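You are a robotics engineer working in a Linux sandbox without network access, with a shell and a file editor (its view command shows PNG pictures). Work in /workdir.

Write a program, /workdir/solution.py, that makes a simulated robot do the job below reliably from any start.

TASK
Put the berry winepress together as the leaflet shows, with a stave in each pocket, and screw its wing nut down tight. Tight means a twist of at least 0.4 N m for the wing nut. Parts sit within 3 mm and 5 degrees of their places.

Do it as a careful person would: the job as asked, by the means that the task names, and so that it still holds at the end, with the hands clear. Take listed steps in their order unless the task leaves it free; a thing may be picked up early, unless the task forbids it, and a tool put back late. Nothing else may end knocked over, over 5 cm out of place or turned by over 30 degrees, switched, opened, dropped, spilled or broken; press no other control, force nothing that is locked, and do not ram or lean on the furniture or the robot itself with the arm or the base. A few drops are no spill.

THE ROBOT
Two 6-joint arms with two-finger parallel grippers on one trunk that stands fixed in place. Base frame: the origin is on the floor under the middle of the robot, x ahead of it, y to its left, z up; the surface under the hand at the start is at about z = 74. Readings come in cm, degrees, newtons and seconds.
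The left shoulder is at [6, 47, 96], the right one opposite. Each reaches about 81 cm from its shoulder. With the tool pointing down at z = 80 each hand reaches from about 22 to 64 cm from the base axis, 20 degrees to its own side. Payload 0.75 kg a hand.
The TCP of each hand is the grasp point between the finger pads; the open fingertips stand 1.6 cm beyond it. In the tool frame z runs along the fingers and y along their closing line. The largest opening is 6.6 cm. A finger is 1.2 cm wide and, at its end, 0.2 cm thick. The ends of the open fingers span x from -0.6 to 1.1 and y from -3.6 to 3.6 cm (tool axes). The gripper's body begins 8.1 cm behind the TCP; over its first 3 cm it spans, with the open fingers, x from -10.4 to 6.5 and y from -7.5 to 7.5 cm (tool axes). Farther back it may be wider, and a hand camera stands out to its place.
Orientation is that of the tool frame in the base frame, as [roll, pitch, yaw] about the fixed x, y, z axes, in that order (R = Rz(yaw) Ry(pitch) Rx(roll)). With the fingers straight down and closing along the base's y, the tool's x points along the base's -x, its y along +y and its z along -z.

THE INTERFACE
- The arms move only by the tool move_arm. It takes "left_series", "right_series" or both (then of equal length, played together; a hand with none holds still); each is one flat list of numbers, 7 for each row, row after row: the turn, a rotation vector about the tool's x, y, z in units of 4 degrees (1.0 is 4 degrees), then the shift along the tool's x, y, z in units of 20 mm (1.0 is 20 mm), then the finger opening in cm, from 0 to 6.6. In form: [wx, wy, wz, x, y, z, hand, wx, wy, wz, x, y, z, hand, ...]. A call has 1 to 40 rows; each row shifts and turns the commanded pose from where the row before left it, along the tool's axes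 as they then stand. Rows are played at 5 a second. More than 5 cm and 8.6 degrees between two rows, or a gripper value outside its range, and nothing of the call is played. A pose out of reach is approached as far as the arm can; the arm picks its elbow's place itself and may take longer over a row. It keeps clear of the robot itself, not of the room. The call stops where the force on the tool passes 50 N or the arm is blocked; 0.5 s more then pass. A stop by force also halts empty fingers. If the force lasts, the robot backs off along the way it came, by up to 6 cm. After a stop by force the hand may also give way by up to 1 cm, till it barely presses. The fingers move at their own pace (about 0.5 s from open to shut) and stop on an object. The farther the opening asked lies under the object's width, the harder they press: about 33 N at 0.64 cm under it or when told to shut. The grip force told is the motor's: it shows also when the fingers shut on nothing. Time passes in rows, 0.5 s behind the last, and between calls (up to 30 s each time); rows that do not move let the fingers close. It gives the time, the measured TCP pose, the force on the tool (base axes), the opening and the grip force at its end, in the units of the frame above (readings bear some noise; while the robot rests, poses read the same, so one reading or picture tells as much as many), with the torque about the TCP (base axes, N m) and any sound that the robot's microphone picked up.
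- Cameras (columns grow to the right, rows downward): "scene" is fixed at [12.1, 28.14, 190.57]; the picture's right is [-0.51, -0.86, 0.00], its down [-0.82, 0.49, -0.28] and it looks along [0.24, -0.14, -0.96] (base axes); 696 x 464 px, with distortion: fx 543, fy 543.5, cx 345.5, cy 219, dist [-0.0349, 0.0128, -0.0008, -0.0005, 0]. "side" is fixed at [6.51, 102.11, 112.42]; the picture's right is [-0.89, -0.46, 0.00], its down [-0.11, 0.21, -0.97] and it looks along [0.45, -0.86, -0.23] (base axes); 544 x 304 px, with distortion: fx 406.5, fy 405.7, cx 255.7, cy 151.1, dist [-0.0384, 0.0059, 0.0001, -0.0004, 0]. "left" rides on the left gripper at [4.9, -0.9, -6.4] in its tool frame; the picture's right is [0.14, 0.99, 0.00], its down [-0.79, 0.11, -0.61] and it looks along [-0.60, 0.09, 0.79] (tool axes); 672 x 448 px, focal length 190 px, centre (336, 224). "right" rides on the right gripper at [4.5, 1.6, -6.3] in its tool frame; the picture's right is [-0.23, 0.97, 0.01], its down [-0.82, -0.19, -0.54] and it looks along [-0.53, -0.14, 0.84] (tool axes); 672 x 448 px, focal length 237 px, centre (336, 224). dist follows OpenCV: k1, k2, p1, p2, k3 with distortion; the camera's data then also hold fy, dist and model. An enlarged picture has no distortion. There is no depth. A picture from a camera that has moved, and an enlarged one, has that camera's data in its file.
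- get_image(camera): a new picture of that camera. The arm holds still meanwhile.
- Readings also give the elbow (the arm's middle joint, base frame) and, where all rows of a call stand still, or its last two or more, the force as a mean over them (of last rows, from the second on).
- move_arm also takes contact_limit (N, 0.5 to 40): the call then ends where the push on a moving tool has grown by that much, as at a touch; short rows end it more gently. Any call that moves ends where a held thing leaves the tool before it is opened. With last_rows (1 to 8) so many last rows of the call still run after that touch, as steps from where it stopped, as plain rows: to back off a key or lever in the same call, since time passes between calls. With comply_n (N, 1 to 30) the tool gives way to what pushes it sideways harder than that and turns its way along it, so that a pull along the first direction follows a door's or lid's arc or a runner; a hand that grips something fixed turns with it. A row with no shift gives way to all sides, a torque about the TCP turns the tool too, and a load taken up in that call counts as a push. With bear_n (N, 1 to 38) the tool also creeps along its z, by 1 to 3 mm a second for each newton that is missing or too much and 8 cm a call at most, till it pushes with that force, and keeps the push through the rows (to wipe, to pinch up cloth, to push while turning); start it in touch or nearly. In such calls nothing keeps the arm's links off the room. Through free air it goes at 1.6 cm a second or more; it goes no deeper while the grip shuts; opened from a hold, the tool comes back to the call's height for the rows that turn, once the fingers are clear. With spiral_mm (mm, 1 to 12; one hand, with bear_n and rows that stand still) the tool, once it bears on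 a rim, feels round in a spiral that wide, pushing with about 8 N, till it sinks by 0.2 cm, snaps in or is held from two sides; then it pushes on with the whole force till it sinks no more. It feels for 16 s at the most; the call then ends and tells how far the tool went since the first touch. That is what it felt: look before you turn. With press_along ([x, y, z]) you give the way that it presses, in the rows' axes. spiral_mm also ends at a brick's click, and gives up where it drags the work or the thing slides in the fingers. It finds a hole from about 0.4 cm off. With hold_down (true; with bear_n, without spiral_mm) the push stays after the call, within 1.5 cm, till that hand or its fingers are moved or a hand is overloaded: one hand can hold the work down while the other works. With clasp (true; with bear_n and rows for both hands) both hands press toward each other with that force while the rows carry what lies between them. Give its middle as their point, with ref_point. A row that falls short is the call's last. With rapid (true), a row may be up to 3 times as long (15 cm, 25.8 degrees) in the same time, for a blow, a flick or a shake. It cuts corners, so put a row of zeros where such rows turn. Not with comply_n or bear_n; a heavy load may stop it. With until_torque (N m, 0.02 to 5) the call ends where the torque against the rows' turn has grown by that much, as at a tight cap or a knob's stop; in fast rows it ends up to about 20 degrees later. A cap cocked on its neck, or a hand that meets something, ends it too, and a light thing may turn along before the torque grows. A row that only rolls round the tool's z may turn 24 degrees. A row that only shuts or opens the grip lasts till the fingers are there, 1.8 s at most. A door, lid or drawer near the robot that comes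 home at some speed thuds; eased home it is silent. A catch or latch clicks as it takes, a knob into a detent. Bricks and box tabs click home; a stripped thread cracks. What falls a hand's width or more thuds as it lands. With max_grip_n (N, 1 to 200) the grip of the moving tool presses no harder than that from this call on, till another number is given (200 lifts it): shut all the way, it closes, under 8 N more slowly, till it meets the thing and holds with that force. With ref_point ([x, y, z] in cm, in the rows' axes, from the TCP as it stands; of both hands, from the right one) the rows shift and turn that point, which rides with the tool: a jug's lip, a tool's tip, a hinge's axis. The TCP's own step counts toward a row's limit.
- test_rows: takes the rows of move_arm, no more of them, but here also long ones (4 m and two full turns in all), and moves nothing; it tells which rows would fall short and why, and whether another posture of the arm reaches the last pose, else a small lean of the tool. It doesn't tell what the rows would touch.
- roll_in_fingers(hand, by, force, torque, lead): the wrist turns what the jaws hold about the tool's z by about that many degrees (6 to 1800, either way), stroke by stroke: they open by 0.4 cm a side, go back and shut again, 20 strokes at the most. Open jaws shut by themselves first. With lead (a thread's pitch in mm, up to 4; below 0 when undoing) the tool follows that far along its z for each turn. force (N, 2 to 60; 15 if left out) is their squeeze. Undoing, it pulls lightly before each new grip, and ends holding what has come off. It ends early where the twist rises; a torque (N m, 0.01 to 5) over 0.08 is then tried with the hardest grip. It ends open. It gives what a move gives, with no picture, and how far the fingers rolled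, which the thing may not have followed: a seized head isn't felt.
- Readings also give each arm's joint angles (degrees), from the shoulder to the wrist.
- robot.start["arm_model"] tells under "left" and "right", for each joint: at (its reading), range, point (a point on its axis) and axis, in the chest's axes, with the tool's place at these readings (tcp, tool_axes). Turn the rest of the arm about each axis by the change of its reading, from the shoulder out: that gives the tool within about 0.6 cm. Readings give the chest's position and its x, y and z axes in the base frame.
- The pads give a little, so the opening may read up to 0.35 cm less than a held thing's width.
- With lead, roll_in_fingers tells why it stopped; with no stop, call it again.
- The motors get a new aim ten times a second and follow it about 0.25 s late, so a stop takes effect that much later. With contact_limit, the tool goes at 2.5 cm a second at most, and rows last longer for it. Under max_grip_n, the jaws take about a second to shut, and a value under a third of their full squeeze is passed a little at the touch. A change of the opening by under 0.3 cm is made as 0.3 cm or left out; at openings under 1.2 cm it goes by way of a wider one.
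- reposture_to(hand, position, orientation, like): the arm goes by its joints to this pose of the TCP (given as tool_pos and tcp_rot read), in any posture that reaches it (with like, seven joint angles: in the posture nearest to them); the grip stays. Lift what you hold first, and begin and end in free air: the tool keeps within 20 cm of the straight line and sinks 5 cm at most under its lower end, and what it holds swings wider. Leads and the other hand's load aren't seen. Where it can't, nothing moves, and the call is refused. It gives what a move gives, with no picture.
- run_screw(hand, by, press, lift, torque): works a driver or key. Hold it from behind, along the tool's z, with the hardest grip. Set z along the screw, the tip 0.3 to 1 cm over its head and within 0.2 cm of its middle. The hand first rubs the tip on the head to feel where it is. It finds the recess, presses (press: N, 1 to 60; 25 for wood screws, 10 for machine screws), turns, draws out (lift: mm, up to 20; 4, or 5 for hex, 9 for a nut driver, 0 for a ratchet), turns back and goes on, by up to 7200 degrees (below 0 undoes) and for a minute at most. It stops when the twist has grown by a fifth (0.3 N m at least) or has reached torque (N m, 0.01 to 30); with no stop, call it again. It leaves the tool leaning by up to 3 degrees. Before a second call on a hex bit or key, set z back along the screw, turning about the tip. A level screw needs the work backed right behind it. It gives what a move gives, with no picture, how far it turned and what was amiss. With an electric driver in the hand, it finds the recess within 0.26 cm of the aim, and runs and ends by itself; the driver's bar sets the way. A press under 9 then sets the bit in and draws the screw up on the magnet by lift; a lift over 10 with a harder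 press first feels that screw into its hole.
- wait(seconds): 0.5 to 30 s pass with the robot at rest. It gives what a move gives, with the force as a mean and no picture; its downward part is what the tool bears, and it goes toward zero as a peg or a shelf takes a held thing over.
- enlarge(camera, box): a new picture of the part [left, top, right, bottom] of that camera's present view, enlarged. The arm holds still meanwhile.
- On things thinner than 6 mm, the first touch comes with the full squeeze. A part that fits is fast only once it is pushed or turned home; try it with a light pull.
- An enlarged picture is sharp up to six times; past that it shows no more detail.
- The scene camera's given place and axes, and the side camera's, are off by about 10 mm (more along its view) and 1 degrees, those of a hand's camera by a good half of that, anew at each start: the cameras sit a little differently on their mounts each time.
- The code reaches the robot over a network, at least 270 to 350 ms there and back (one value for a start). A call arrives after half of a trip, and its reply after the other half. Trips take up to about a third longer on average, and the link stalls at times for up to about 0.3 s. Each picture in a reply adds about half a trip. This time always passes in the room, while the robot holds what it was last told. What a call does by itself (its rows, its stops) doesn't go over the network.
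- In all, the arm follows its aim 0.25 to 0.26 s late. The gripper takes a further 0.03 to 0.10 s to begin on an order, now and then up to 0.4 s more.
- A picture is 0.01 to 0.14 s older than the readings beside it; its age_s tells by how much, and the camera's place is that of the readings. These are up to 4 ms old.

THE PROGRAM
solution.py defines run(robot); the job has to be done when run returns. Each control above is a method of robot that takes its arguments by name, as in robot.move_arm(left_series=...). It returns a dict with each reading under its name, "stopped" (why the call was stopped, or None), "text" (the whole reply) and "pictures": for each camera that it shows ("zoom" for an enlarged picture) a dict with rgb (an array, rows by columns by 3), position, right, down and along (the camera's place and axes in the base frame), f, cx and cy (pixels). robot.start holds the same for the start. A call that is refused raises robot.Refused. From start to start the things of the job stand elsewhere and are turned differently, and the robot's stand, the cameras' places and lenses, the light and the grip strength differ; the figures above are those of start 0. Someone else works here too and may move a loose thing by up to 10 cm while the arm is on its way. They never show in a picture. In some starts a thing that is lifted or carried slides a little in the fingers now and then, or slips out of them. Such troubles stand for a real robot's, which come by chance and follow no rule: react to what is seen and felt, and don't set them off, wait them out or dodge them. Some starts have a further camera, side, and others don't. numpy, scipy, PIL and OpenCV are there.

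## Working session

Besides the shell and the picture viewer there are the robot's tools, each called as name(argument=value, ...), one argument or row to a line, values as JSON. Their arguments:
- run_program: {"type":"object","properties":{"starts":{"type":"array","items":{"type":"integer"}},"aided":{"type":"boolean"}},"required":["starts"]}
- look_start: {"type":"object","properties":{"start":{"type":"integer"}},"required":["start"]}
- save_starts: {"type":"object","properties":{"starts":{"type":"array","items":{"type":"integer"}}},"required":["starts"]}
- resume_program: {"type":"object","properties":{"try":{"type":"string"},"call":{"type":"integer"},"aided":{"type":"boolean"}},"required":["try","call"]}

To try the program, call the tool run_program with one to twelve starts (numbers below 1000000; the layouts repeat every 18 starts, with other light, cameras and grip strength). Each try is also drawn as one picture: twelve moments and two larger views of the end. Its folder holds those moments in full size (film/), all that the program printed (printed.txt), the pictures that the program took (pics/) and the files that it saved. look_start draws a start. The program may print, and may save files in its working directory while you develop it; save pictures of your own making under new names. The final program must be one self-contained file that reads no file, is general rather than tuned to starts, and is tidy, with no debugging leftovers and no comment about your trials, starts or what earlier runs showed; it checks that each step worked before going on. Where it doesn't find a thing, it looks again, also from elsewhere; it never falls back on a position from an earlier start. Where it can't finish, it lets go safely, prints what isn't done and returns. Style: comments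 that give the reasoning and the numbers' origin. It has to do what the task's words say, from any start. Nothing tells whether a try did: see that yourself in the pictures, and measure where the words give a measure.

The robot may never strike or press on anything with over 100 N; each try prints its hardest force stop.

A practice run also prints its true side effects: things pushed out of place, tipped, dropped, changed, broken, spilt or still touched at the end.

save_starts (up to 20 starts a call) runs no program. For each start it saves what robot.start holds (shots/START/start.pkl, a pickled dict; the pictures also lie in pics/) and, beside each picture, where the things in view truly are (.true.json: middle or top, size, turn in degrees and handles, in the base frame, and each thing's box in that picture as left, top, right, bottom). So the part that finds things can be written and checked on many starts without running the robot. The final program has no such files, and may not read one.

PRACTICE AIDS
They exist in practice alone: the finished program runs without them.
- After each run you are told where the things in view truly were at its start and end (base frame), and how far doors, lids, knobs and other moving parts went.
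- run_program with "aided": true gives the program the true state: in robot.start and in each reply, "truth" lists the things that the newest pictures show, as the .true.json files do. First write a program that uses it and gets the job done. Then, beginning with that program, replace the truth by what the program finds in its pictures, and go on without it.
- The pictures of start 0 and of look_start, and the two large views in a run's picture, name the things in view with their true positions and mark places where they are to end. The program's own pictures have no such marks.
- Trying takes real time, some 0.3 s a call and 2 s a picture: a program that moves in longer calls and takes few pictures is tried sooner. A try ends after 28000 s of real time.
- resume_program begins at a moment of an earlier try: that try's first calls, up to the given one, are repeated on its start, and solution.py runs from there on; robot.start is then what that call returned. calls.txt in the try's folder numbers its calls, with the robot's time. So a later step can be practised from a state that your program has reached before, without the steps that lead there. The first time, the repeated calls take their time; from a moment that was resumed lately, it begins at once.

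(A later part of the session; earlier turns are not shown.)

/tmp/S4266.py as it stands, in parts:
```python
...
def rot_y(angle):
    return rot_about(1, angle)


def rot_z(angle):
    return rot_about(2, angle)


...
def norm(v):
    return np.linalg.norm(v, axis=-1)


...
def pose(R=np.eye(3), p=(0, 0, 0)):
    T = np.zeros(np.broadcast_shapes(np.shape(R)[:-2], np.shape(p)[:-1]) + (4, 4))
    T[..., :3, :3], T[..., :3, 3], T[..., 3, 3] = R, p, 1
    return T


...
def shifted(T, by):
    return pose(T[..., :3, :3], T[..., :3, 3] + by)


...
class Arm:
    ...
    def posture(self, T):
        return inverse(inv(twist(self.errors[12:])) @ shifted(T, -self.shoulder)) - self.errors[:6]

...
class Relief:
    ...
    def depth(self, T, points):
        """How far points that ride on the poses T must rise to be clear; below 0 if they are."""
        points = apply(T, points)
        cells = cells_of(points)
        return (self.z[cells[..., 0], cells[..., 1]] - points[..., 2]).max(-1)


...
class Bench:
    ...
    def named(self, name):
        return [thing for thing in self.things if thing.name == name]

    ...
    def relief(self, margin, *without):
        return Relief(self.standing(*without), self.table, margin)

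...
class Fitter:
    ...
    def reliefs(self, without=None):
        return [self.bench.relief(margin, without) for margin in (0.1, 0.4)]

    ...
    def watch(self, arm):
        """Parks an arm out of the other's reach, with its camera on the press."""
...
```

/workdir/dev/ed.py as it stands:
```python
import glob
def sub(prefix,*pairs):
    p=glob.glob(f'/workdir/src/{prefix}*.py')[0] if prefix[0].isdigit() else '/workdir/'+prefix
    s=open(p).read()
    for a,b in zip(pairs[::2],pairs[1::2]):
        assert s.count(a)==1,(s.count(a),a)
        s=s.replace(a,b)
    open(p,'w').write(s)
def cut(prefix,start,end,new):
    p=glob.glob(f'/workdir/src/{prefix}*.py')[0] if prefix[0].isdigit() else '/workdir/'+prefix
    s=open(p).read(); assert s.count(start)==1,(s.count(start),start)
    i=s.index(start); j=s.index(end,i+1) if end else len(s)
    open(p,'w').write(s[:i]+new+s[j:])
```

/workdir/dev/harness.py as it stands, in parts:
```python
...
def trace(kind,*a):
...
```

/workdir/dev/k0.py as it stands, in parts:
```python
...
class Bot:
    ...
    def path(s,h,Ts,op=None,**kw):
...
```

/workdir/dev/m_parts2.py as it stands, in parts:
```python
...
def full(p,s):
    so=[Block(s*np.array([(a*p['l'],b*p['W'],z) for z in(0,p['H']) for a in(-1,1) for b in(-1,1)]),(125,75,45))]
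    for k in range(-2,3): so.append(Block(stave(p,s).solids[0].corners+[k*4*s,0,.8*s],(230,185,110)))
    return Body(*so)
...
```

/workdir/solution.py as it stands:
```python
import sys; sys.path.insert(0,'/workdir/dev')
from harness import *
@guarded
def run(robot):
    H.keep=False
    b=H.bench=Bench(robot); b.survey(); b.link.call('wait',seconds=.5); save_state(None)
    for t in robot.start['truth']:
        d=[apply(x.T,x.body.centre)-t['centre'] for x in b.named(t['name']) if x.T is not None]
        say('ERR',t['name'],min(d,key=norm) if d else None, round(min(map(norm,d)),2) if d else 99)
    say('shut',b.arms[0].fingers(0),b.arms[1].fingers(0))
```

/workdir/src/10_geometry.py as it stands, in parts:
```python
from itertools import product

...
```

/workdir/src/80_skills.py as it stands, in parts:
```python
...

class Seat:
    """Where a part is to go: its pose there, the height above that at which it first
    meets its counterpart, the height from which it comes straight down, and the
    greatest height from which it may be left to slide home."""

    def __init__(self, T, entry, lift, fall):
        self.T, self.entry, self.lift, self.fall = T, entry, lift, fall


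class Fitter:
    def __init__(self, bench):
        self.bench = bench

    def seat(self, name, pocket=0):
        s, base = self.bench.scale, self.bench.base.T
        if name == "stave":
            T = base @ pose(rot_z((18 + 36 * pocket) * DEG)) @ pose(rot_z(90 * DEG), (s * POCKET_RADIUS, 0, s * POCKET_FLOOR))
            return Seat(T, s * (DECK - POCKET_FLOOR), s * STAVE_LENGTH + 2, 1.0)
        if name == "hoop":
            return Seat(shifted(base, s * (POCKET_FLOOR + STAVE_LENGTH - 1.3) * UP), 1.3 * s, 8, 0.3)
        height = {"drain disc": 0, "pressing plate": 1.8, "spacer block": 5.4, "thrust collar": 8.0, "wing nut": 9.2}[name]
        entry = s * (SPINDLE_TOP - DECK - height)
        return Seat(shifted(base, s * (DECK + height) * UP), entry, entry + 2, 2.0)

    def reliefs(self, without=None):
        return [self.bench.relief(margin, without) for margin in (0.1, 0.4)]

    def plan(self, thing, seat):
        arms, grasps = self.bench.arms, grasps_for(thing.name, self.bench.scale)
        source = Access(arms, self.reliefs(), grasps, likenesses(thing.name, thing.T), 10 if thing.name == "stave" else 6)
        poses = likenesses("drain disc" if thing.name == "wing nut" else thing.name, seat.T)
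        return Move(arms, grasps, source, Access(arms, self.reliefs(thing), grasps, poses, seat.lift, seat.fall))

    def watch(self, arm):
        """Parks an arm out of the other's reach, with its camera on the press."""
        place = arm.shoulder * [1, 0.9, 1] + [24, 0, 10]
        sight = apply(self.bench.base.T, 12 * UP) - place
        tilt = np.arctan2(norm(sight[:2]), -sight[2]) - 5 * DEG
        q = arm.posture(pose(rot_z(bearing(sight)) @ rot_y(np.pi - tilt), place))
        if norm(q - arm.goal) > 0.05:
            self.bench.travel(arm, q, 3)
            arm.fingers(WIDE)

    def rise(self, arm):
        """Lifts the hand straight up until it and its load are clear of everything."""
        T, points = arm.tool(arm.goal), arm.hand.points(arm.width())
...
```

View /tmp/a.png

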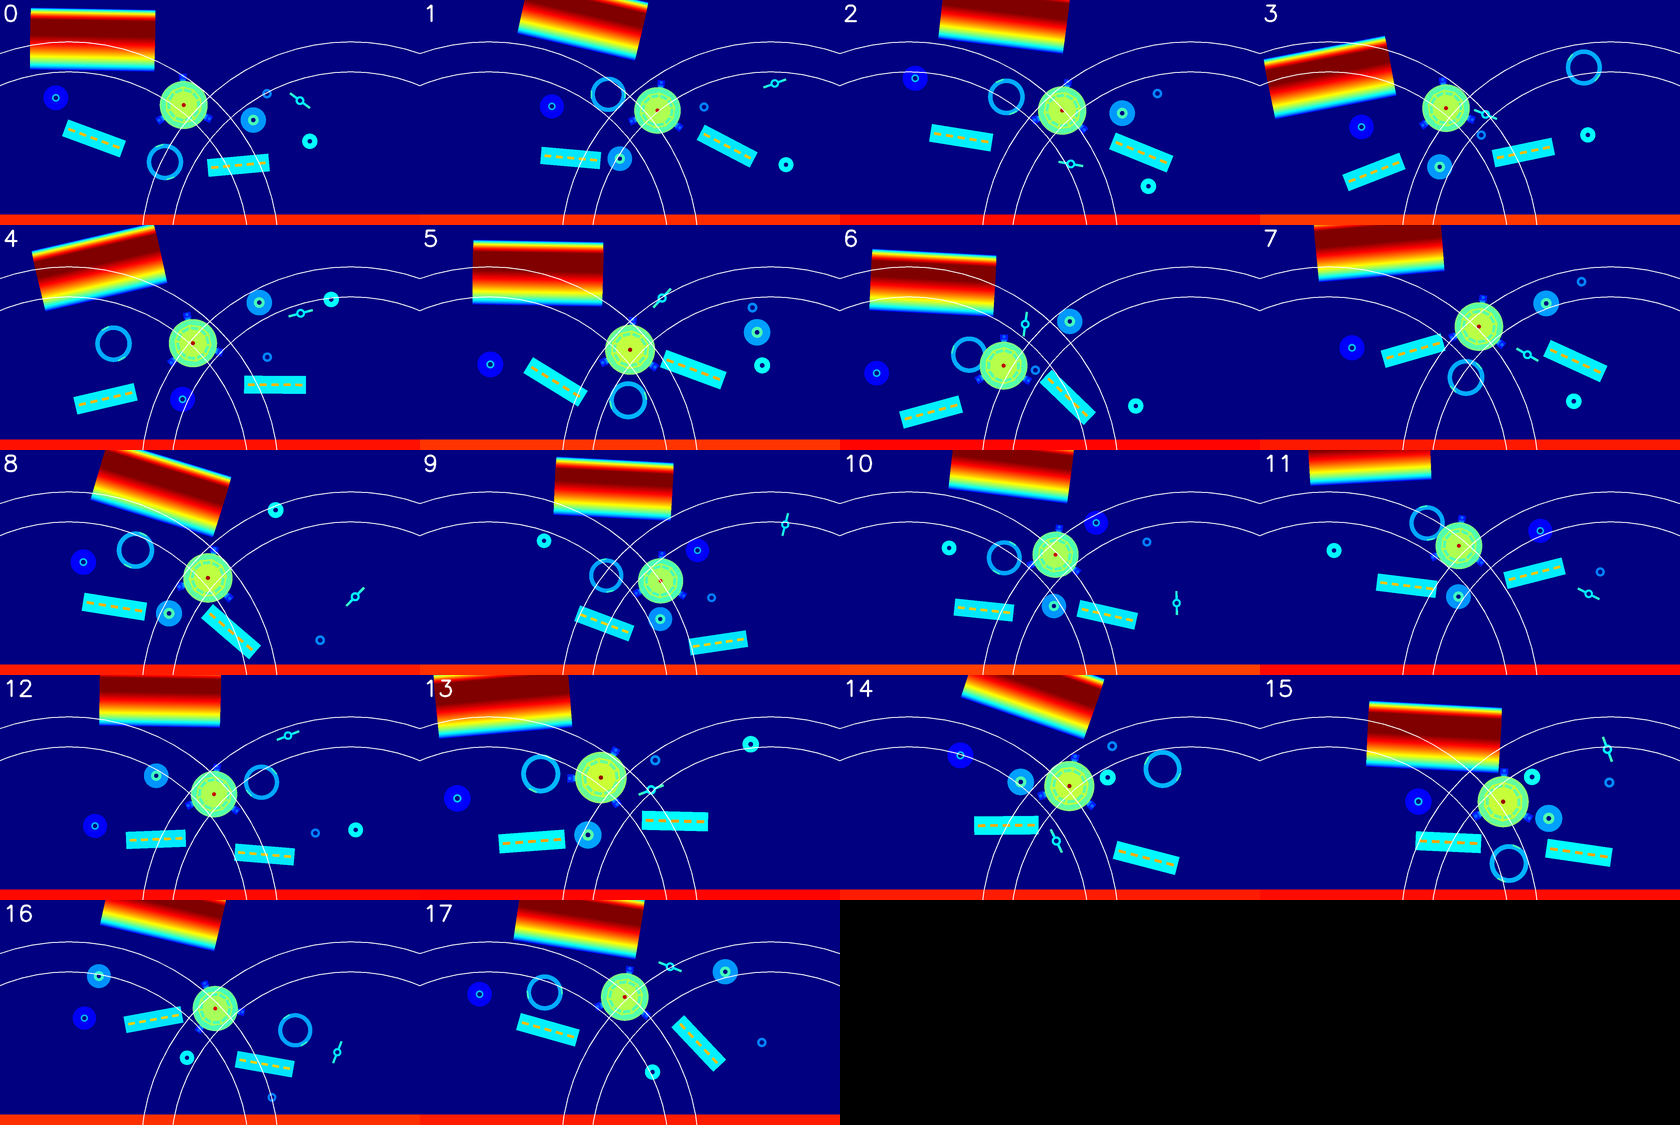

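```bash
cd /workdir && ls runs/021_start1 runs/024_start1; ls runs | tr '\n' ' '; for r in 022 023 024; do echo == $r; tail -n 32 runs/${r}_start1/trace.txt | cut -c1-170; done
```

```text
runs/021_start1:
calls.txt
film
film.png
fits
log.pkl
pics
printed.txt
solution.py
states
trace.txt

runs/024_start1:
calls.txt
film
film.png
log.pkl
pics
printed.txt
solution.py
trace.txt
002_start1 003_start1 005_start1 006_start1 006_start10 006_start2 006_start4 007_start1 007_start2 007_start4 008_start1 009_start1 010_start0 011_start1 011_start11 011_start3 012_start1 012_start11 013_start1 014_start1 015_start1 016_start1 017_start1 018_start1 019_start1 020_start1 021_start1 022_start1 023_start1 024_start1 025_start0 025_start2 025_start3 025_start4 025_start5 025_start6 025_start7 025_start8 025_start9 026_start1 026_start10 026_start11 026_start12 026_start13 026_start14 026_start15 026_start16 026_start17 == 022
[713]      nut height -0.062 yaw 111.30 score 0.41
[714] 2 t 1506.8 b 115.3 r 3.48 z 2.43 [-13.6, -10.5, 0.0] [0.04, -0.17, 0.0]
[716]      nut height -0.058 yaw 104.35 score 0.45
[717] 2 t 1510.7 b 112.4 r 3.58 z 2.37 [-18.9, -15.2, -1.3] [0.14, -0.2, 0.0]
[719]      nut height -0.054 yaw 102.03 score 0.44
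[720] 5 t 1514.5 b 110.5 r 3.65 z 2.36 [-20.9, -16.3, -2.4] [0.16, -0.16, -0.03]
[722]      nut height -0.045 yaw 100.07 score 0.44
[723] 10 t 1518.3 b 104.4 r 3.99 z 2.22 [-26.7, -18.1, -0.6] [0.09, -0.2, 0.02]
[725]      nut height -0.058 yaw 95.91 score 0.53
[726] 15 t 1522.2 b 100.6 r 4.12 z 2.22 [-20.1, -12.9, 4.5] [-0.24, 0.27, -0.09]
[728]      nut height -0.071 yaw 92.53 score 0.52
[729] !! move_arm stopped in row 9 (right hand): the force on the tool passed its limit at 50 N (the readings are from after the stop); the commanded pose is now the meas
[729] 15 t 1525.7 b 95.4 r 4.34 z 2.05 [10.3, 10.2, 1.6] [-0.15, 0.24, -0.03]
[731]      nut height -0.049 yaw 84.18 score 0.55
[732] !! move_arm None ['stops so far: 1, the hardest at 50 N'] [[-1.3, -0.6, 1.1], [-22.2, -17.0, -3.2]]
[732] 20 t 1529.5 b 39.2 r 6.22 z 2.94 [-22.2, -17.0, -3.2] [0.11, -0.29, -0.06]
[734]      nut height -0.067 yaw 22.96 score 0.23
[735] !! move_arm None ['stops so far: 1, the hardest at 50 N'] [[-0.8, -0.9, 0.1], [25.6, 17.1, -1.2]]
[735] 25 t 1533.4 b -10.6 r 7.60 z 0.78 [25.6, 17.1, -1.2] [-0.24, 0.22, -0.01]
[737]      nut height -0.048 yaw -25.47 score 0.21
[738] !! move_arm None ['stops so far: 1, the hardest at 50 N'] [[-2.4, -1.2, 0.4], [19.1, 10.8, -1.9]]
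[738] 30 t 1537.2 b -52.4 r 8.83 z 1.29 [19.1, 10.8, -1.9] [-0.2, 0.24, 0.05]
[740]      nut height -0.048 yaw -63.85 score 0.20
[741] !! move_arm None ['stops so far: 1, the hardest at 50 N'] [[-1.3, -0.8, -1.0], [15.6, 9.2, -2.6]]
[741] 38 t 1541.0 b -88.7 r 9.97 z 1.52 [15.6, 9.2, -2.6] [-0.21, 0.23, 0.06]
[743]      nut height -0.037 yaw -95.69 score 0.47
== 023
[713]      nut height -0.059 yaw 111.22 score 0.43
[714] Traceback (most recent call last):
  File "/workdir/dev/harness.py", line 52, in run
    try: f(robot)
         ~^^^^^^^
  File "solution.py", line 21, in run
    arm.line(shifted(g(y),5*UP)); arm.settle(shifted(g(y),5*UP),PAD,.15); arm.line(g(y),.5); arm.settle(g(y),PAD,.15); say(arm.fingers(0))
    ~~~~~~~~^^^^^^^^^^^^^^^^^^^^
  File "/tmp/S3847.py", line 846, in line
    raise Trouble(f"the {self.name} arm does not reach")
dv.Trouble: the right arm does not reach

== 024
[713]      nut height -0.059 yaw 111.18 score 0.43
[717]    settle 2 [-0.04  0.09  0.12] [ 0.09 -0.01  0.12]
[717] 2.75
[719] cmd 98 hand 98.1 nut 104.0 (0.60) [25.3, 13.2, 1.4] [-0.08, 0.54, 0.3] 2.79 33.2 [-0.01  0.07  0.05 -0.03 -0.11  0.04]
[721] cmd 94 hand 94.5 nut 100.6 (0.63) [18.8, 10.2, 0.1] [-0.08, 0.27, 0.31] 2.79 33.0 [ 0.03 -0.04  0.22 -0.1  -0.28  0.45]
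[723] cmd 90 hand 90.4 nut 99.3 (0.59) [21.4, 11.3, 0.4] [-0.06, 0.37, 0.36] 2.77 33.0 [-0.12 -0.01  0.26  0.25 -0.13  0.23]
[725] cmd 86 hand 86.3 nut 99.3 (0.62) [22.5, 13.3, -0.8] [-0.16, 0.29, 0.35] 2.75 33.3 [-0.07  0.15 -0.19 -0.12  0.34  0.5 ]
[727] cmd 82 hand 83.0 nut 97.3 (0.57) [21.3, 9.6, 0.0] [-0.09, 0.35, 0.53] 2.73 33.0 [-0.05 -0.13  0.29 -0.15 -0.11  1.11]
[729] cmd 78 hand 79.3 nut 94.9 (0.54) [22.6, 12.5, -0.9] [-0.05, 0.43, 0.61] 2.73 33.0 [-0.08 -0.08  0.26  0.03 -0.14  1.32]
[731] cmd 74 hand 75.9 nut 93.3 (0.51) [20.0, 12.0, -1.8] [-0.09, 0.14, 0.66] 2.73 33.4 [-0.05 -0.23  0.55 -0.02 -0.44  1.99]
[733] cmd 70 hand 71.7 nut 91.9 (0.47) [19.8, 10.5, 0.0] [-0.05, 0.39, 0.71] 2.77 33.5 [-0.02 -0.2   0.47 -0.09 -0.37  1.88]
[735] cmd 66 hand 67.7 nut 91.7 (0.50) [20.8, 11.9, -1.0] [-0.05, 0.38, 0.54] 2.79 33.2 [-0.05 -0.14  0.37  0.05 -0.27  1.76]
[737] cmd 62 hand 63.3 nut 91.5 (0.57) [14.4, 7.9, -1.7] [-0.04, 0.4, 0.51] 2.81 33.1 [-0.04  0.04  0.13  0.1  -0.13  1.39]
[739] cmd 58 hand 59.0 nut 91.5 (0.42) [17.8, 10.5, -0.7] [-0.1, 0.38, 0.44] 2.79 33.2 [-0.06  0.01  0.13  0.05  0.02  1.13]
[741] cmd 54 hand 55.2 nut 91.4 (0.44) [17.0, 11.2, -0.1] [-0.27, 0.35, 0.48] 2.79 33.6 [ 0.08  0.01  0.17 -0.35 -0.3   1.53]
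[743] cmd 50 hand 51.8 nut 91.0 (0.41) [5.4, 2.7, -6.0] [-0.02, 0.38, 0.73] 2.79 32.9 [ 0.   -0.    0.22 -0.15 -0.16  2.16]
[745] cmd 46 hand 48.2 nut 88.9 (0.40) [19.9, 13.6, -1.4] [-0.08, 0.6, 0.88] 2.77 32.9 [ 0.04 -0.13  0.43 -0.39 -0.26  2.7 ]
[747] cmd 42 hand 44.5 nut 86.2 (0.38) [20.3, 13.5, -1.8] [-0.08, 0.65, 1.04] 2.77 33.2 [-0.03 -0.04  0.24 -0.1   0.05  3.02]
[749] cmd 38 hand 41.1 nut 83.1 (0.36) [15.0, 9.0, -3.5] [-0.02, 0.52, 1.18] 2.77 32.4 [-0.03  0.13 -0.15 -0.05  0.61  3.62]
[751] cmd 34 hand 38.0 nut 80.6 (0.36) [-8.3, -12.1, -2.1] [0.39, 0.27, 1.61] 2.77 32.8 [-0.01  0.09 -0.05 -0.05  0.5   4.67]
[753] cmd 30 hand 34.4 nut 78.1 (0.30) [-7.9, -11.9, -1.3] [0.28, 0.21, 1.74] 2.79 32.8 [-0.1  -0.14  0.5   0.36 -0.24  5.03]
[755] cmd 26 hand 31.0 nut 74.6 (0.38) [-6.9, -12.3, -0.5] [0.28, 0.4, 2.03] 2.79 33.0 [-0.13 -0.02  0.16  0.62  0.22  5.45]
[757] cmd 22 hand 28.0 nut 72.0 (0.55) [-9.6, -12.7, -0.6] [0.23, 0.36, 2.2] 2.81 33.0 [-0.12  0.07 -0.03  0.63  0.45  6.54]
[758] !! move_arm stopped in row 5 (right hand): the arm was blocked; the commanded pose is now the measured one ['stops so far: 1', 'stopped in row 5 (right hand): the a
[759] cmd 18 hand 25.7 nut 69.4 (0.53) [-3.0, -3.3, 0.7] [0.07, 0.13, 0.13] 2.79 32.9 [0. 0. 0. 0. 0. 0.]
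```

```bash
cd /workdir && for r in 019 021 024; do echo == $r; cat runs/${r}_start1/solution.py; done; grep -E "nut height|stroke" runs/021_start1/trace.txt | head -30 | cut -c1-150; tail -22 runs/019_start1/trace.txt | cut -c1-160
```

```text
== 019
import sys; sys.path.insert(0,'/workdir/dev')
from harness import *
@guarded
def run(robot):
    m,seat=load_state(robot,'/workdir/runs/018_start1/states/522.pkl'); b=H.bench; F=Fitter(b); arm=m.arm; thing=arm.load; s=b.scale
    def at(h,a): return shifted(m.target,h*UP)@pose(rot_z(a))@inv(arm.hold)
    A=np.arange(-150,151,5)*DEG
    ok=A[np.isfinite(strain(arm.posture(at(seat.lift,A))))]; say(ok/DEG)
    a0,a1=ok.max()-10*DEG,ok.min()+10*DEG
    def rep(tag):
        T=inv(m.target)@arm.tool()@arm.hold; r=b.link.reading
        say(tag,T[:3,3],'yaw %.1f lean %.1f'%(yaw_of(T)/DEG,lean_of(T)/DEG),r[arm.name+'_force'],r[arm.name+'_ft_torque'])
    def look():
        views=[c.view(surroundings(thing.body,thing.T,1.5)) for c in (arm,b.other(arm))]; others=b.scenery(views[0],thing)
        fit=refine(views,thing.body,thing.T,[.2,.2,.5,.04,.04,.1],others,(24,16,12,8,5,3,2,2)); trace('fit','nut',views,thing.body,fit,others)
        thing.T=fit.T; T=inv(m.target)@fit.T; say('nut',T[:3,3],'yaw %.1f lean %.1f'%(yaw_of(T)/DEG,lean_of(T)/DEG))
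    b.travel(arm,arm.posture(at(seat.lift,a0))); F.inspect_hold(arm); foot=arm.hold[:3,3]
    say('entry',seat.entry)
    arm.line(at(seat.entry+1,a0)); arm.settle(at(seat.entry+1,a0),foot,.15)
    arm.line(at(seat.entry+.3,a0),.5); arm.settle(at(seat.entry+.3,a0),foot); rep('above')
    for d in (0,.2,.4,.6,.8):
        arm.line(at(seat.entry-d,a0),.2); rep('down %.1f'%d)
    F.inspect_hold(arm); rep('seen')
    for a in np.linspace(a0,a1,7)[1:]:
        arm.follow(arm.posture(at(seat.entry-.8,np.linspace(a0,a,8)[1:]))); a0=a; rep('turn %.0f'%(a/DEG))
    F.inspect_hold(arm); rep('seen')
    thing.T=arm.tool()@arm.hold; arm.line(shifted(arm.tool(arm.goal),.3*UP)); arm.fingers(4.5); arm.load=None; F.rise(arm); look()
    b.link.call('wait',seconds=.5); save_state((m,seat)); say([t for t in H.truth if 'nut' in t['name']])
== 021
import sys; sys.path.insert(0,'/workdir/dev')
from harness import *
@guarded
def run(robot):
    m,seat=load_state(robot,'/workdir/runs/020_start1/states/613.pkl'); b=H.bench; F=Fitter(b); arm=m.arm; thing=b.named('wing nut')[0]; s=b.scale
    log=[]
    def look():
        views=[c.view(surroundings(thing.body,thing.T,1.5)) for c in (arm,b.other(arm))]; others=b.scenery(views[0],thing)
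        fit=refine(views,thing.body,thing.T,[.05,.05,.2,.01,.01,.2],others,(24,16,12,8,5,3,2,2)); trace('fit','nut',views,thing.body,fit,others)
        thing.T=fit.T; say('nut height %.3f'%(fit.T[2,3]-seat.T[2,3]))
    c=seat.T[:3,3]; head=bearing(c-arm.shoulder); R=rot_z(head)@rot_y(np.pi-30*DEG)
    def at(a): return pose(R,thing.T[:3,3]+rot_z(a)@[3.4*s,0,2.2*s])@pose(p=[0,0,-TIP])
    tip=np.array([0,0,TIP]); arm.opening=0
    for stroke in range(10):
        w=head+np.pi+wrap(yaw_of(thing.T)-head-np.pi+60*DEG,np.pi)-60*DEG   # wing between near+30 and near-150
        a=w+30*DEG; end=head+15*DEG
        arm.line(shifted(at(a),3*UP)); arm.line(at(a),.5)
        slow=thing.T[2,3]-c[2]<.3; tight=False
        for a1 in np.linspace(a,end,int((a-end)/(8*DEG))+1 if slow else 2)[1:]:
            arm.follow(arm.posture(at(np.linspace(a,a1,2+int((a-a1)/(8*DEG)))[1:]))); a=a1
            p=apply(arm.tool(),tip)-thing.T[:3,3]; r=b.link.reading; lag=wrap(bearing(p)-a)
            log.append((arm.joints(),arm.joints(arm.command),arm.goal,arm.side,r[arm.name+'_force'],r[arm.name+'_ft_torque'],a,p))
            if not slow or lag>3*DEG: say('a %.0f lag %.1f r %.2f z %.2f'%((a-head)/DEG,lag/DEG,norm(p[:2]),p[2]),r[arm.name+'_force'])
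            if lag>35*DEG or r['stopped']: tight=True; break
        thing.T=pose(rot_z(bearing(p)-16*DEG),thing.T[:3,3]-.3*s*(w-bearing(p))%(2*np.pi)*0*UP)
        look()
        if tight: break
        arm.line(shifted(at(a+8*DEG),3*UP))
        if thing.T[2,3]-c[2]<.3: b.link.call('wait',seconds=.5); save_state((m,seat))
    pickle.dump(log,open('log.pkl','wb'))
    arm.line(at(bearing(p)+10*DEG)); look(); arm.line(shifted(arm.tool(arm.goal),4*UP))
== 024
import sys; sys.path.insert(0,'/workdir/dev')
from harness import *
@guarded
def run(robot):
    m,seat=load_state(robot,'/workdir/runs/021_start1/states/707.pkl'); b=H.bench; F=Fitter(b); arm=m.arm; thing=b.named('wing nut')[0]; s=b.scale
    log=[]
    def look():
        views=[c.view(surroundings(thing.body,thing.T,1.5)) for c in (arm,b.other(arm))]; others=b.scenery(views[0],thing)
        fit=refine(views,thing.body,thing.T,[.05,.05,.2,.01,.01,.2],others,(32,24,16,12,8,5,3,2,2))
        thing.T=fit.T; say('     nut height %.3f yaw %.2f score %.2f'%(fit.T[2,3]-seat.T[2,3],yaw_of(fit.T)/DEG,fit.score))
    c=seat.T[:3,3]; head=bearing(c-arm.shoulder); R=rot_z(head)@rot_y(np.pi-30*DEG)
    def at(a): return pose(R,thing.T[:3,3]+rot_z(a)@[3.4*s,0,2.4*s])@pose(p=[0,0,-TIP])
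    tip=np.array([0,0,TIP]); arm.opening=0
    a=head+217*DEG
    arm.line(shifted(at(a),3*UP)); arm.line(at(a),.5)
    arm.follow(arm.posture(at(np.linspace(a,head+82*DEG,20)[1:])))
    p=apply(arm.tool(),tip)-thing.T[:3,3]; thing.T=pose(rot_z(bearing(p)-16*DEG),thing.T[:3,3]); look()
    arm.line(shifted(at(head+90*DEG),4*UP)); arm.opening=4.6
    G=Grasp(s*np.array([0,0,1.]),0,32*DEG,0,3*s,.8,0); y=102*DEG; c=thing.T[:3,3].copy()
    def g(a): return pose(rot_z(a),c)@G.T
    arm.line(shifted(g(y),5*UP)); arm.settle(shifted(g(y),5*UP),PAD,.15); arm.line(g(y),.5); arm.settle(g(y),PAD,.15); say(arm.fingers(0))
    for k in range(22):
        y-=4*DEG; arm.follow(arm.posture(g(y+np.array([3,2,1,0])*DEG))); r=b.link.reading
        log.append((arm.joints(),arm.joints(arm.command),arm.goal,arm.side,r[arm.name+'_force'],r[arm.name+'_ft_torque']))
        v=arm.view(surroundings(thing.body,thing.T,1.5)); fit=refine([v],thing.body,thing.T,[.05,.05,.1,.01,.01,.2],b.scenery(v,thing),(32,24,16,12,8,5,3,2,2)); thing.T=fit.T
        say('cmd %.0f hand %.1f nut %.1f (%.2f)'%(y/DEG,yaw_of(arm.tool()@inv(G.T))/DEG,yaw_of(fit.T)/DEG,fit.score),r[arm.name+'_force'],r[arm.name+'_ft_torque'],arm.width(),r[arm.name+'_gripper_force'],(arm.goal-arm.joints())/DEG)
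        if r['stopped']: break
    pickle.dump(log,open('log.pkl','wb'))
[643] nut height 0.180
[674] nut height 0.083
[705] nut height 0.022
[735] nut height -0.049
[738] nut height -0.069
[530] above [0.01 0.05 1.97] yaw 29.8 lean 0.1 [6.2, 2.7, 2.2] [-0.14, 0.19, 0.14]
[531] down 0.0 [0.01 0.   1.72] yaw 29.7 lean 0.1 [5.6, 2.5, 1.9] [-0.15, 0.12, 0.11]
[532] down 0.2 [ 0.06 -0.04  1.7 ] yaw 29.7 lean 0.4 [7.1, 2.7, 4.3] [-0.22, 0.18, 0.14]
[533] down 0.4 [ 0.09 -0.07  1.69] yaw 29.6 lean 0.5 [3.6, 1.0, 3.1] [-0.25, 0.18, 0.15]
[534] down 0.6 [ 0.14 -0.11  1.68] yaw 29.7 lean 0.6 [3.8, 2.0, 3.8] [-0.22, 0.19, 0.16]
[535] down 0.8 [ 0.03 -0.04  1.21] yaw 29.7 lean 0.5 [4.5, 0.4, 5.2] [-0.23, 0.18, 0.05]
[537]   slid [ 0.03  0.02 -0.01  0.3   0.44  0.19] 0.51
[537]   fit 2 hold wing nut 0.51 257 [53.16 -9.16 89.73] yaw 96.8 lean 0.8 sd [0.07 0.03 0.02]
[537] seen [-0.02 -0.06  1.2 ] yaw 29.4 lean 0.8 [4.5, 0.4, 5.2] [-0.23, 0.18, 0.05]
[538] turn 11 [-0.01 -0.04  1.19] yaw 10.6 lean 0.5 [21.2, 12.1, -1.8] [-0.07, 0.39, 0.18]
[539] turn -8 [ 0.02 -0.04  1.18] yaw -8.3 lean 0.7 [17.6, 10.5, -0.6] [-0.18, 0.43, 0.18]
[540] turn -28 [ 0.01 -0.02  1.18] yaw -27.3 lean 0.7 [19.0, 13.4, -1.2] [-0.17, 0.4, 0.05]
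[541] turn -47 [ 0.01 -0.02  1.18] yaw -46.3 lean 0.3 [-13.2, -14.0, -4.2] [0.28, -0.3, 0.12]
[542] turn -66 [ 0.02 -0.02  1.16] yaw -65.3 lean 0.3 [-12.3, -14.9, -3.4] [0.09, -0.24, 0.18]
[543] turn -85 [ 0.01 -0.02  1.16] yaw -84.7 lean 0.3 [-13.2, -17.9, -4.4] [0.33, 0.0, 0.23]
[545]   slid [ 0.09 -0.01 -0.01  0.34  0.49 -0.23] 0.5
[545]   fit 3 hold wing nut 0.50 248 [53.05 -9.11 89.65] yaw -17.4 lean 0.4 sd [0.06 0.04 0.02]
[545] seen [-0.02  0.07  1.13] yaw -84.7 lean 0.4 [-13.2, -17.9, -4.4] [0.33, 0.0, 0.23]
[550]   fit 4 nut wing nut 0.51 354 [53.16 -9.13 89.62] yaw -16.8 lean 0.3 sd [0.03 0.03 0.02]
[550] nut [ 0.   -0.04  1.09] yaw -84.2 lean 0.3
[551] state saved at t 1213.8
[551] [{'name': 'wing nut', 'centre': [52.9, -9.3, 91.2], 'size': [8.1, 2.9, 3.3], 'yaw': -17.0, 'tilt': 0, 'foot_top_z': [89.6, 92.8]}]
```

```bash
cd /workdir && cat > src/70_plans.py <<'E'
# --------------------------------------------------------------------------
# Plans: which hand takes a part, and how.  An upright hand reaches only 60 cm,
# less than most of the work lies away, so the hands mostly lean.
# --------------------------------------------------------------------------

PAD = np.array([0.25, 0.0, 0.85])      # the middle of the fingers' last 1.5 cm, where they pinch
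TILTS = (0, 12, 24, 33, 41, 48, 55, 63, 72)
REGRASP = 8         # the cost of setting a part down to take it anew; an easy move costs about 3


class Grasp:
    """A pinch over the point (x, y) of a part, with the fingertips down to the
    height z.  The hand points toward heading, tilt from the vertical, with its
    camera below it or, rolled, above.  T is the tool's pose in the part's frame."""

    def __init__(self, place, heading, tilt, rolled, width, gap, cost):
        R = rot_z(heading) @ rot_y(np.pi - tilt) @ rot_z(np.pi * rolled)
        lowest = ((box((-0.6, 0.9), [0], [TIP]) - PAD) @ R[2]).min()
        self.T = pose(R, place - lowest * UP) @ pose(p=-PAD)
        self.width, self.opening = width, min(width + 2 * gap, WIDE)
        self.release = min(width + 0.5, self.opening)
        # From above the hand, the camera sees less of what the fingers hold.
        self.cost = cost + ((tilt - 25 * DEG) / (30 * DEG)) ** 2 + rolled * (0.5 + tilt / (12 * DEG))
        trace("grasp", self, (round(heading / DEG), round(tilt / DEG), rolled, round(width, 1)))


def grasps_for(name, s):
    """Each kind of pinch is: where, the hand's headings, the width, the room beside each finger, a cost."""
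    kinds = {
        "drain disc": [((0, 0, 0.5), [0], 2.6, 0.8, 0)],
        "pressing plate": [((0, 0, 2.2), [0], 3.6, 0.8, 0)],
        "spacer block": [((0, 0, 1.0), [0], 5.2, 0.8, 0)],
        "thrust collar": [((0, 0, 0.24), [0], 3.2, 0.8, 0)],
        "wing nut": [((0, 0, 0.7), [0], 3.0, 0.8, 0), ((0, 0, 0.9), [-20, 20], 3.0, 0.8, 1),
                     ((0, 0, 1.3), [-40, 40], 3.0, 0.8, 4)],
        "hoop": [((0, 5.8, 1.9), [0, 180], 0.5, 0.7, 0)]       # by a lug, or by the ring
        + [(rot_z(a * DEG) @ (0, 5.39, 0.4), [a, a + 180], 1.52, 0.7, 2) for a in (45, 90, 135)],
        "stave": [((0, 0, 6.3), [0], STAVE_THICKNESS, 0.6, 0), ((0, 0, 6.7), [90], STAVE_WIDTH, 0.28, 1)],
    }[name]
    return [Grasp(s * np.array(place), heading * DEG, tilt * DEG, rolled, s * width, gap, cost)
            for place, headings, width, gap, cost in kinds
            for heading, tilt, rolled in product(headings, TILTS, (0, 1))]


def strain(q):
    """A cost that grows toward the limits of the postures.  Near the straight elbow
    there is no reach left for corrections, so that limit counts from farther off."""
    room = np.minimum(q - LOWEST, HIGHEST - q) / DEG
    cost = (np.exp(-np.maximum(room, 0) / [10, 4, 18, 15, 15, 8]) * [2, 2, 6, 2, 3, 2]).sum(-1)
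    return np.where((room > [3, 1, 5, 5, 3, 4]).all(-1), cost + (q[..., 3] / 2) ** 2, np.inf)


class Place:
    """Where a part stands or may stand: at T, or turned about its z by any of so
    many equal steps.  Coming down, it meets its counterpart entry cm above there,
    and from fall cm above it may be left to slide home."""

    def __init__(self, T, steps, entry=0.0, fall=0.0):
        self.T, self.entry, self.fall = T, entry, fall
        self.poses = T @ pose(rot_z(np.arange(steps) * 2 * np.pi / steps))


def place_of(thing):
    return Place(thing.T, 24 if thing.name in ROUND_PARTS else 2)


class Planner:
    """Weighs arms and grasps for a part, among the things as they stand."""

    def __init__(self, bench, thing, arms, grasps):
        self.arms, self.grasps, self.points = arms, grasps, thing.points()
        self.reliefs = [bench.relief(margin) for margin in (0.1, 0.4, BERTH)]

    def access(self, place, taking):
        """For each arm and grasp: the cost of serving a place, the part's best pose
        there, the height above it where hand and part are clear of everything, and
        how early to let go because the fingers have no room farther down."""
        costs, lifts, falls = np.zeros((3, len(self.arms), len(self.grasps), len(place.poses)))
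        tools = place.poses @ np.array([grasp.T for grasp in self.grasps])[:, None]
        sunk = self.reliefs[-1].depth(place.poses, self.points)
        for a, arm in enumerate(self.arms):
            costs[a] = np.where(tools[..., 2, 2] < 0, strain(arm.posture(tools)), np.inf)
            for g, grasp in enumerate(self.grasps):
                k = np.flatnonzero(np.isfinite(costs[a, g]))
                points = arm.hand.points(grasp.opening if taking else grasp.release)
                tight, roomy, wide = (relief.depth(tools[g, k], points) + 0.1 for relief in self.reliefs)
                lifts[a, g, k] = np.maximum(np.maximum(wide, sunk[k]) + BERTH, 4)
                falls[a, g, k] = np.clip(roomy, 0, place.fall)
                costs[a, g, k] += np.where(tight > place.fall, np.inf, 3 * (roomy > place.fall) + 2 * falls[a, g, k])
            costs[a] = (costs[a] + strain(arm.posture(shifted(tools, lifts[a, ..., None] * UP)))) / 2
        best = (*np.indices(costs.shape[:2]), costs.argmin(-1))
        return Access(costs[best], place.poses[best[2]], lifts[best], falls[best])

    def first_move(self, sources, goal, stops=()):
        """The first move on the cheapest route to a goal from one of the things at the
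        sources, with up to two stops at which the part is taken anew."""
        handling = np.array([grasp.cost for grasp in self.grasps])
        places = [goal, *stops]
        serving = np.array([self.access(place, place is not goal).cost for place in places])
        onward = np.r_[0, np.full(len(stops), np.inf)][:, None, None]       # the cost of the rest of the way
        for _ in range(2):
            onward[1:] = REGRASP + (serving[1:] + handling + (serving + onward).min(0)).min((1, 2), keepdims=True)
        costs = np.array([access.cost + handling + serving + onward for access in sources.values()])
        t, p, a, g = np.unravel_index(costs.argmin(), costs.shape)
        thing, access = list(sources.items())[t]
        return Move(costs.min(), thing, self.arms[a], self.grasps[g], access.pose[a, g], places[p])


Access = namedtuple("Access", "cost pose lift fall")
Move = namedtuple("Move", "cost thing arm grasp pose place")
E
python - <<'E'
import sys; sys.path.insert(0,'dev')
from ed import *
sub('10','from itertools import product','from collections import namedtuple\nfrom itertools import product')
cut('80','class Seat:','    def watch(','''class Fitter:
    def __init__(self, bench):
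        self.bench = bench

    def pocket(self, number):
        s, turn = self.bench.scale, pose(rot_z((18 + 36 * number) * DEG))
        T = self.bench.base.T @ turn @ pose(rot_z(90 * DEG), (s * POCKET_RADIUS, 0, s * POCKET_FLOOR))
        return Place(T, 2, s * (DECK - POCKET_FLOOR), 1.45 * s)

    def seat(self, name):
        s, base = self.bench.scale, self.bench.base.T
        if name == "hoop":
            return Place(shifted(base, s * (POCKET_FLOOR + STAVE_LENGTH - 1.3) * UP), 2, 1.3 * s, 0.3)
        height = {"drain disc": 0, "pressing plate": 1.8, "spacer block": 5.4, "thrust collar": 8.0, "wing nut": 9.2}[name]
        return Place(shifted(base, s * (DECK + height) * UP), 24, s * (SPINDLE_TOP - DECK - height), 2.0)

    def spots(self, thing):
        """Bare places on the table within easy reach, two for each arm."""
        bench, spots = self.bench, []
        grid = box(np.arange(26, 58, 2), np.arange(-56, 57, 2), [bench.table])
        grid = grid[bench.relief(thing.body.radius + 2.5).depth(pose(p=grid), [UP]) < 0]
        for arm, wish in product(bench.arms, ([46, 44], [42, 20])):
            nearest = norm(grid[:, :2] - wish * np.sign(arm.shoulder[:2])).argmin()
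            spots.append(grid[nearest])
        if thing.name in ROUND_PARTS:
            return [Place(pose(p=spot), 24) for spot in spots]
        return [Place(pose(rot_z(yaw * DEG), spot), 2) for spot in spots for yaw in range(0, 180, 30)]

''')
E
cat > dev/t_plan.py <<'E'
from harness import *
def tag(m): return '%4.1f%s%d/%d%s'%(m.cost,m.arm.name[0],m.grasp.tag[0],m.grasp.tag[1],' r'[m.grasp.tag[2]]) if m.cost<999 else '  NONE  '
for s in map(int,sys.argv[1:]):
    job,b,_,_=pickle.load(open(f'/workdir/dev/states/{s}.pkl','rb')); F=Fitter(b); t0=time.time(); out=[]
    def part(name):
        t=b.named(name)[0]; P=Planner(b,t,b.arms,grasps_for(name,b.scale)); S={t:P.access(place_of(t),True)}; seat=F.seat(name)
        m=P.first_move(S,seat); o=name[:5]+' '+tag(m)
        if m.cost>16: m=P.first_move(S,seat,F.spots(t)); o+=('(direct)' if m.place is seat else '')+'>'+tag(m)
        t.T=seat.T; out.append(o)
    part('drain disc')
    st=b.named('stave'); G=grasps_for('stave',b.scale); PK=[F.pocket(k) for k in range(10)]
    keep=[t.T for t in st]
    for t,p in zip(st,PK): t.T=p.T
    P=Planner(b,st[0],b.arms,G); hard=[(P.access(p,False).cost+[g.cost for g in G]).min() for p in PK]
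    for t,T in zip(st,keep): t.T=T
    o2=[]
    for k in np.argsort(hard)[::-1]:
        P=Planner(b,st[0],b.arms,G); m=P.first_move({t:P.access(place_of(t),True) for t in st},PK[k]); o2.append('%d:'%k+tag(m)); m.thing.T=PK[k].T; st.remove(m.thing)
    for n in ('hoop','pressing plate','spacer block','thrust collar','wing nut'): part(n)
    print(s,' | '.join(out),'%.0fs'%(time.time()-t0)); print('   ',' '.join(o2),flush=True)
E
cd dev; export OMP_NUM_THREADS=1; (python t_plan.py 0 1 2 3 4 5 6 7 8 > /tmp/p1 2>&1 &  python t_plan.py 9 10 11 12 13 14 15 16 17 >/tmp/p2 2>&1; wait); cat /tmp/p1 /tmp/p2
```

```text
0 drain  1.7l0/33  | hoop  2.5l0/24  | press   NONE  (direct)>  NONE   | space  5.6r0/55  | thrus   NONE  (direct)>  NONE   | wing   6.5r20/55  3s
    7: 2.6l0/41  0: 2.1l0/41  8: 6.5l90/41  9: 7.5l90/41  6: 1.7l0/33  1: 1.6l0/24  5: 1.5l0/24  2: 2.1l0/33  4: 3.0l0/41  3: 5.6l0/48 
1 drain  5.5l0/48  | hoop  5.5l0/55  | press  1.9r0/24  | space  1.8r0/33  | thrus  1.5r0/24  | wing   1.8r0/33  2s
    9: 2.2r0/33  2: 2.9r0/41  3: 1.8r0/24  0: 6.2r90/33  1: 6.3l0/48  8: 3.2r0/33  4: 3.2r0/24  7: 3.7r0/48  6: 6.3l0/55  5: 5.8l0/55 
2 drain  3.6l0/41  | hoop  3.5l0/41  | press  2.2r0/33  | space  2.8r0/33  | thrus  2.0r0/33  | wing   3.5r20/33  2s
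    2: 2.5l0/41  0: 5.9r90/48  1: 3.9l0/41  9: 2.7r0/33  8: 2.1r0/33  4: 1.9r0/24  3: 3.5r0/33  7:  NONE   5: 3.4l0/41  6: 4.0l0/41 
3 drain  1.5l0/33  | hoop  4.6r180/55  | press  1.6l0/33  | space  4.7r0/48  | thrus  2.4l0/33  | wing   5.9r0/48  2s
    7: 4.1l0/41  0: 2.5l0/33  8: 5.3r0/48  9: 6.6l90/41  6: 2.2l0/33  1: 1.9l0/24  5: 2.2l0/24  2: 3.2l0/41  4: 5.0r0/48  3: 6.2r0/55 
4 drain  1.5l0/33  | hoop  1.5l0/24  | press  5.3r0/48  | space  3.4r0/41  | thrus  2.9r0/41  | wing   4.4r-20/41  2s
    8: 3.9r0/41  0: 2.0l0/33  9: 5.8l0/48  7: 3.5r0/41  6: 2.1l0/33  5: 1.8l0/24  1: 2.3l0/24  4: 3.2l0/41  2:  NONE   3: 4.6r0/41 
5 drain  1.8l0/33  | hoop  1.7l0/24  | press  1.8r0/33  | space  1.6r0/33  | thrus  2.0r0/33  | wing    NONE  (direct)>  NONE   4s
    0: 3.8l0/41  9: 2.7r0/33  1: 3.2l0/33  8: 2.0r0/24  2: 3.0l0/33  7: 2.2r0/24  5: 2.0r0/24  4: 2.7r0/24  3: 5.7l0/33  6: 4.0l0/33 
6 drain  1.0l0/33  | hoop  1.4l0/0  | press  7.3r0/48  | space  4.5r0/48  | thrus   NONE  >15.4r0/33  | wing   3.9l0/24  3s
    3: 1.5l0/24  8: 2.0l0/24  4: 2.2l0/24  9: 2.7l0/33  1: 3.8l0/12  6: 4.0l90/24  2: 4.6l0/24  7: 4.6l0/33  0: 5.2l0/33  5: 5.6l90/24 
7 drain  4.0l0/48  | hoop  3.8l0/41  | press  3.7r0/33  | space  3.0r0/41  | thrus  3.8r0/41  | wing   4.0r20/41  2s
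    0: 7.2r90/55  1: 4.7l0/48  9: 4.2r0/48  2: 3.8l0/48  8: 2.3r0/33  3: 3.6r0/41  4: 2.6r0/33  7:  NONE   5: 4.8l0/48  6: 5.6l0/48 
8 drain  1.6l0/33  | hoop  1.4l0/24  | press  1.7l0/33  | space  3.8r0/41  | thrus  3.0r0/33  | wing   1.8r0/33  2s
    0: 2.5l0/41  9: 4.3r0/33  1: 1.8l0/33  8: 3.6r0/24  2: 1.5l0/33  5: 1.5l0/24  7: 2.7l0/41  3: 4.2l0/41  4: 5.0r0/24  6: 5.0r90/24 
9 drain  1.3r0/24  | hoop  4.1l0/48  | press  0.9r0/24  | space  3.5l0/41  | thrus  0.9r0/24  | wing   1.6r0/24  3s
    8: 1.3r0/12  3: 1.5r0/24  9: 1.7r0/24  2: 2.2r0/24  1: 3.8l0/41  0: 3.2r0/33  4: 1.7r0/24  5: 1.9r0/33  6: 2.5r0/33  7: 2.6r0/24 
10 drain  4.2r0/41  | hoop  3.3l0/41  | press  3.5r0/41  | space  3.1l0/41  | thrus  2.6r0/41  | wing   6.2r0/33r 2s
    0: 6.7r90/55  1: 3.7l0/41  9: 4.8r0/48  2: 3.1l0/41  8: 2.7r0/33  4: 2.6r0/33  7: 3.9r0/33  3: 5.1r0/41  5: 4.0l0/41  6: 4.6l0/41 
11 drain  5.7r0/48  | hoop  7.4l180/63  | press  3.2l0/41  | space  2.5l0/41  | thrus  4.2r0/48  | wing   5.4r20/48  2s
    0: 6.5l0/63  8: 4.0r0/48  9: 8.4r0/63  7: 4.7l0/55  1: 2.8l0/41  5: 2.2l0/41  6: 3.5l0/41  2: 6.4l0/55  3: 5.9r0/55  4: 4.7r0/48 
12 drain  2.2l0/33  | hoop  2.3r180/24  | press  2.9l0/33  | space  2.0r0/33  | thrus  1.9r0/33  | wing    NONE  (direct)>  NONE   4s
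    0: 3.9l0/48  9: 2.8r0/33  1: 2.2l0/33  2: 2.1l0/33  8: 2.2r0/24  4: 2.1r0/24  3: 3.7r0/33  7: 2.6r0/24  5: 3.0l0/33  6: 3.7l0/33 
13 drain  1.6l0/33  | hoop  1.5l0/33  | press  1.5l0/33  | space  8.8r0/55  | thrus   NONE  (direct)>  NONE   | wing   8.3r-20/55  2s
    8: 3.8l0/48  1: 2.4l0/33  9: 7.2l90/41  0: 7.7l90/41  7: 2.1l0/33  2: 2.2l0/33  6: 3.8l0/41  3: 5.0l0/55  5: 7.5r0/55  4:  NONE  
14 drain  4.5l0/48  | hoop  2.1r180/24  | press  5.7l0/48  | space  1.9r0/33  | thrus  2.9r0/33  | wing   2.4r0/24  2s
    2: 3.7l0/48  0: 5.3r90/41  9: 2.7r0/41  1: 5.2l0/48  3: 2.6r0/33  8: 2.2r0/24  4: 2.4r0/24  7: 2.5r0/33  5: 4.3r0/48  6: 5.4l0/48 
15 drain  4.1l0/48  | hoop  2.2r180/12  | press  1.0r0/24  | space  1.4r0/24  | thrus  1.0r0/24  | wing   1.7r0/24  3s
    1: 4.0l0/41  0: 3.4r0/41  8: 1.4r0/12  3: 1.5r0/24  2: 2.1r0/24  9: 2.0r0/24  4: 1.8r0/24  5: 1.8r0/33  6: 2.4r0/24  7: 4.2r0/41 
16 drain  2.6l0/41  | hoop  2.0r180/33  | press  3.5l0/41  | space  2.5l0/41  | thrus  2.3r0/33  | wing   3.0r0/33  2s
    9: 6.4r90/55  0: 2.9l0/41  8: 3.8r0/41  1: 2.4l0/41  7: 2.6r0/33  4: 2.4l0/41  2: 4.6r0/41  3: 3.7r0/33  6: 5.1l0/55  5: 3.6l0/41 
17 drain  2.9l0/41  | hoop  4.2l0/33  | press  5.9r0/48  | space  3.3l0/41  | thrus  3.5r0/48  | wing   8.1r-20/41  2s
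    0:  NONE   9:11.6l90/55  8:12.9l90/55  1: 3.4l0/48  7: 5.1l0/55  5: 2.3l0/41  2:  NONE   6: 5.7r90/33  3:  NONE   4:  NONE  
```

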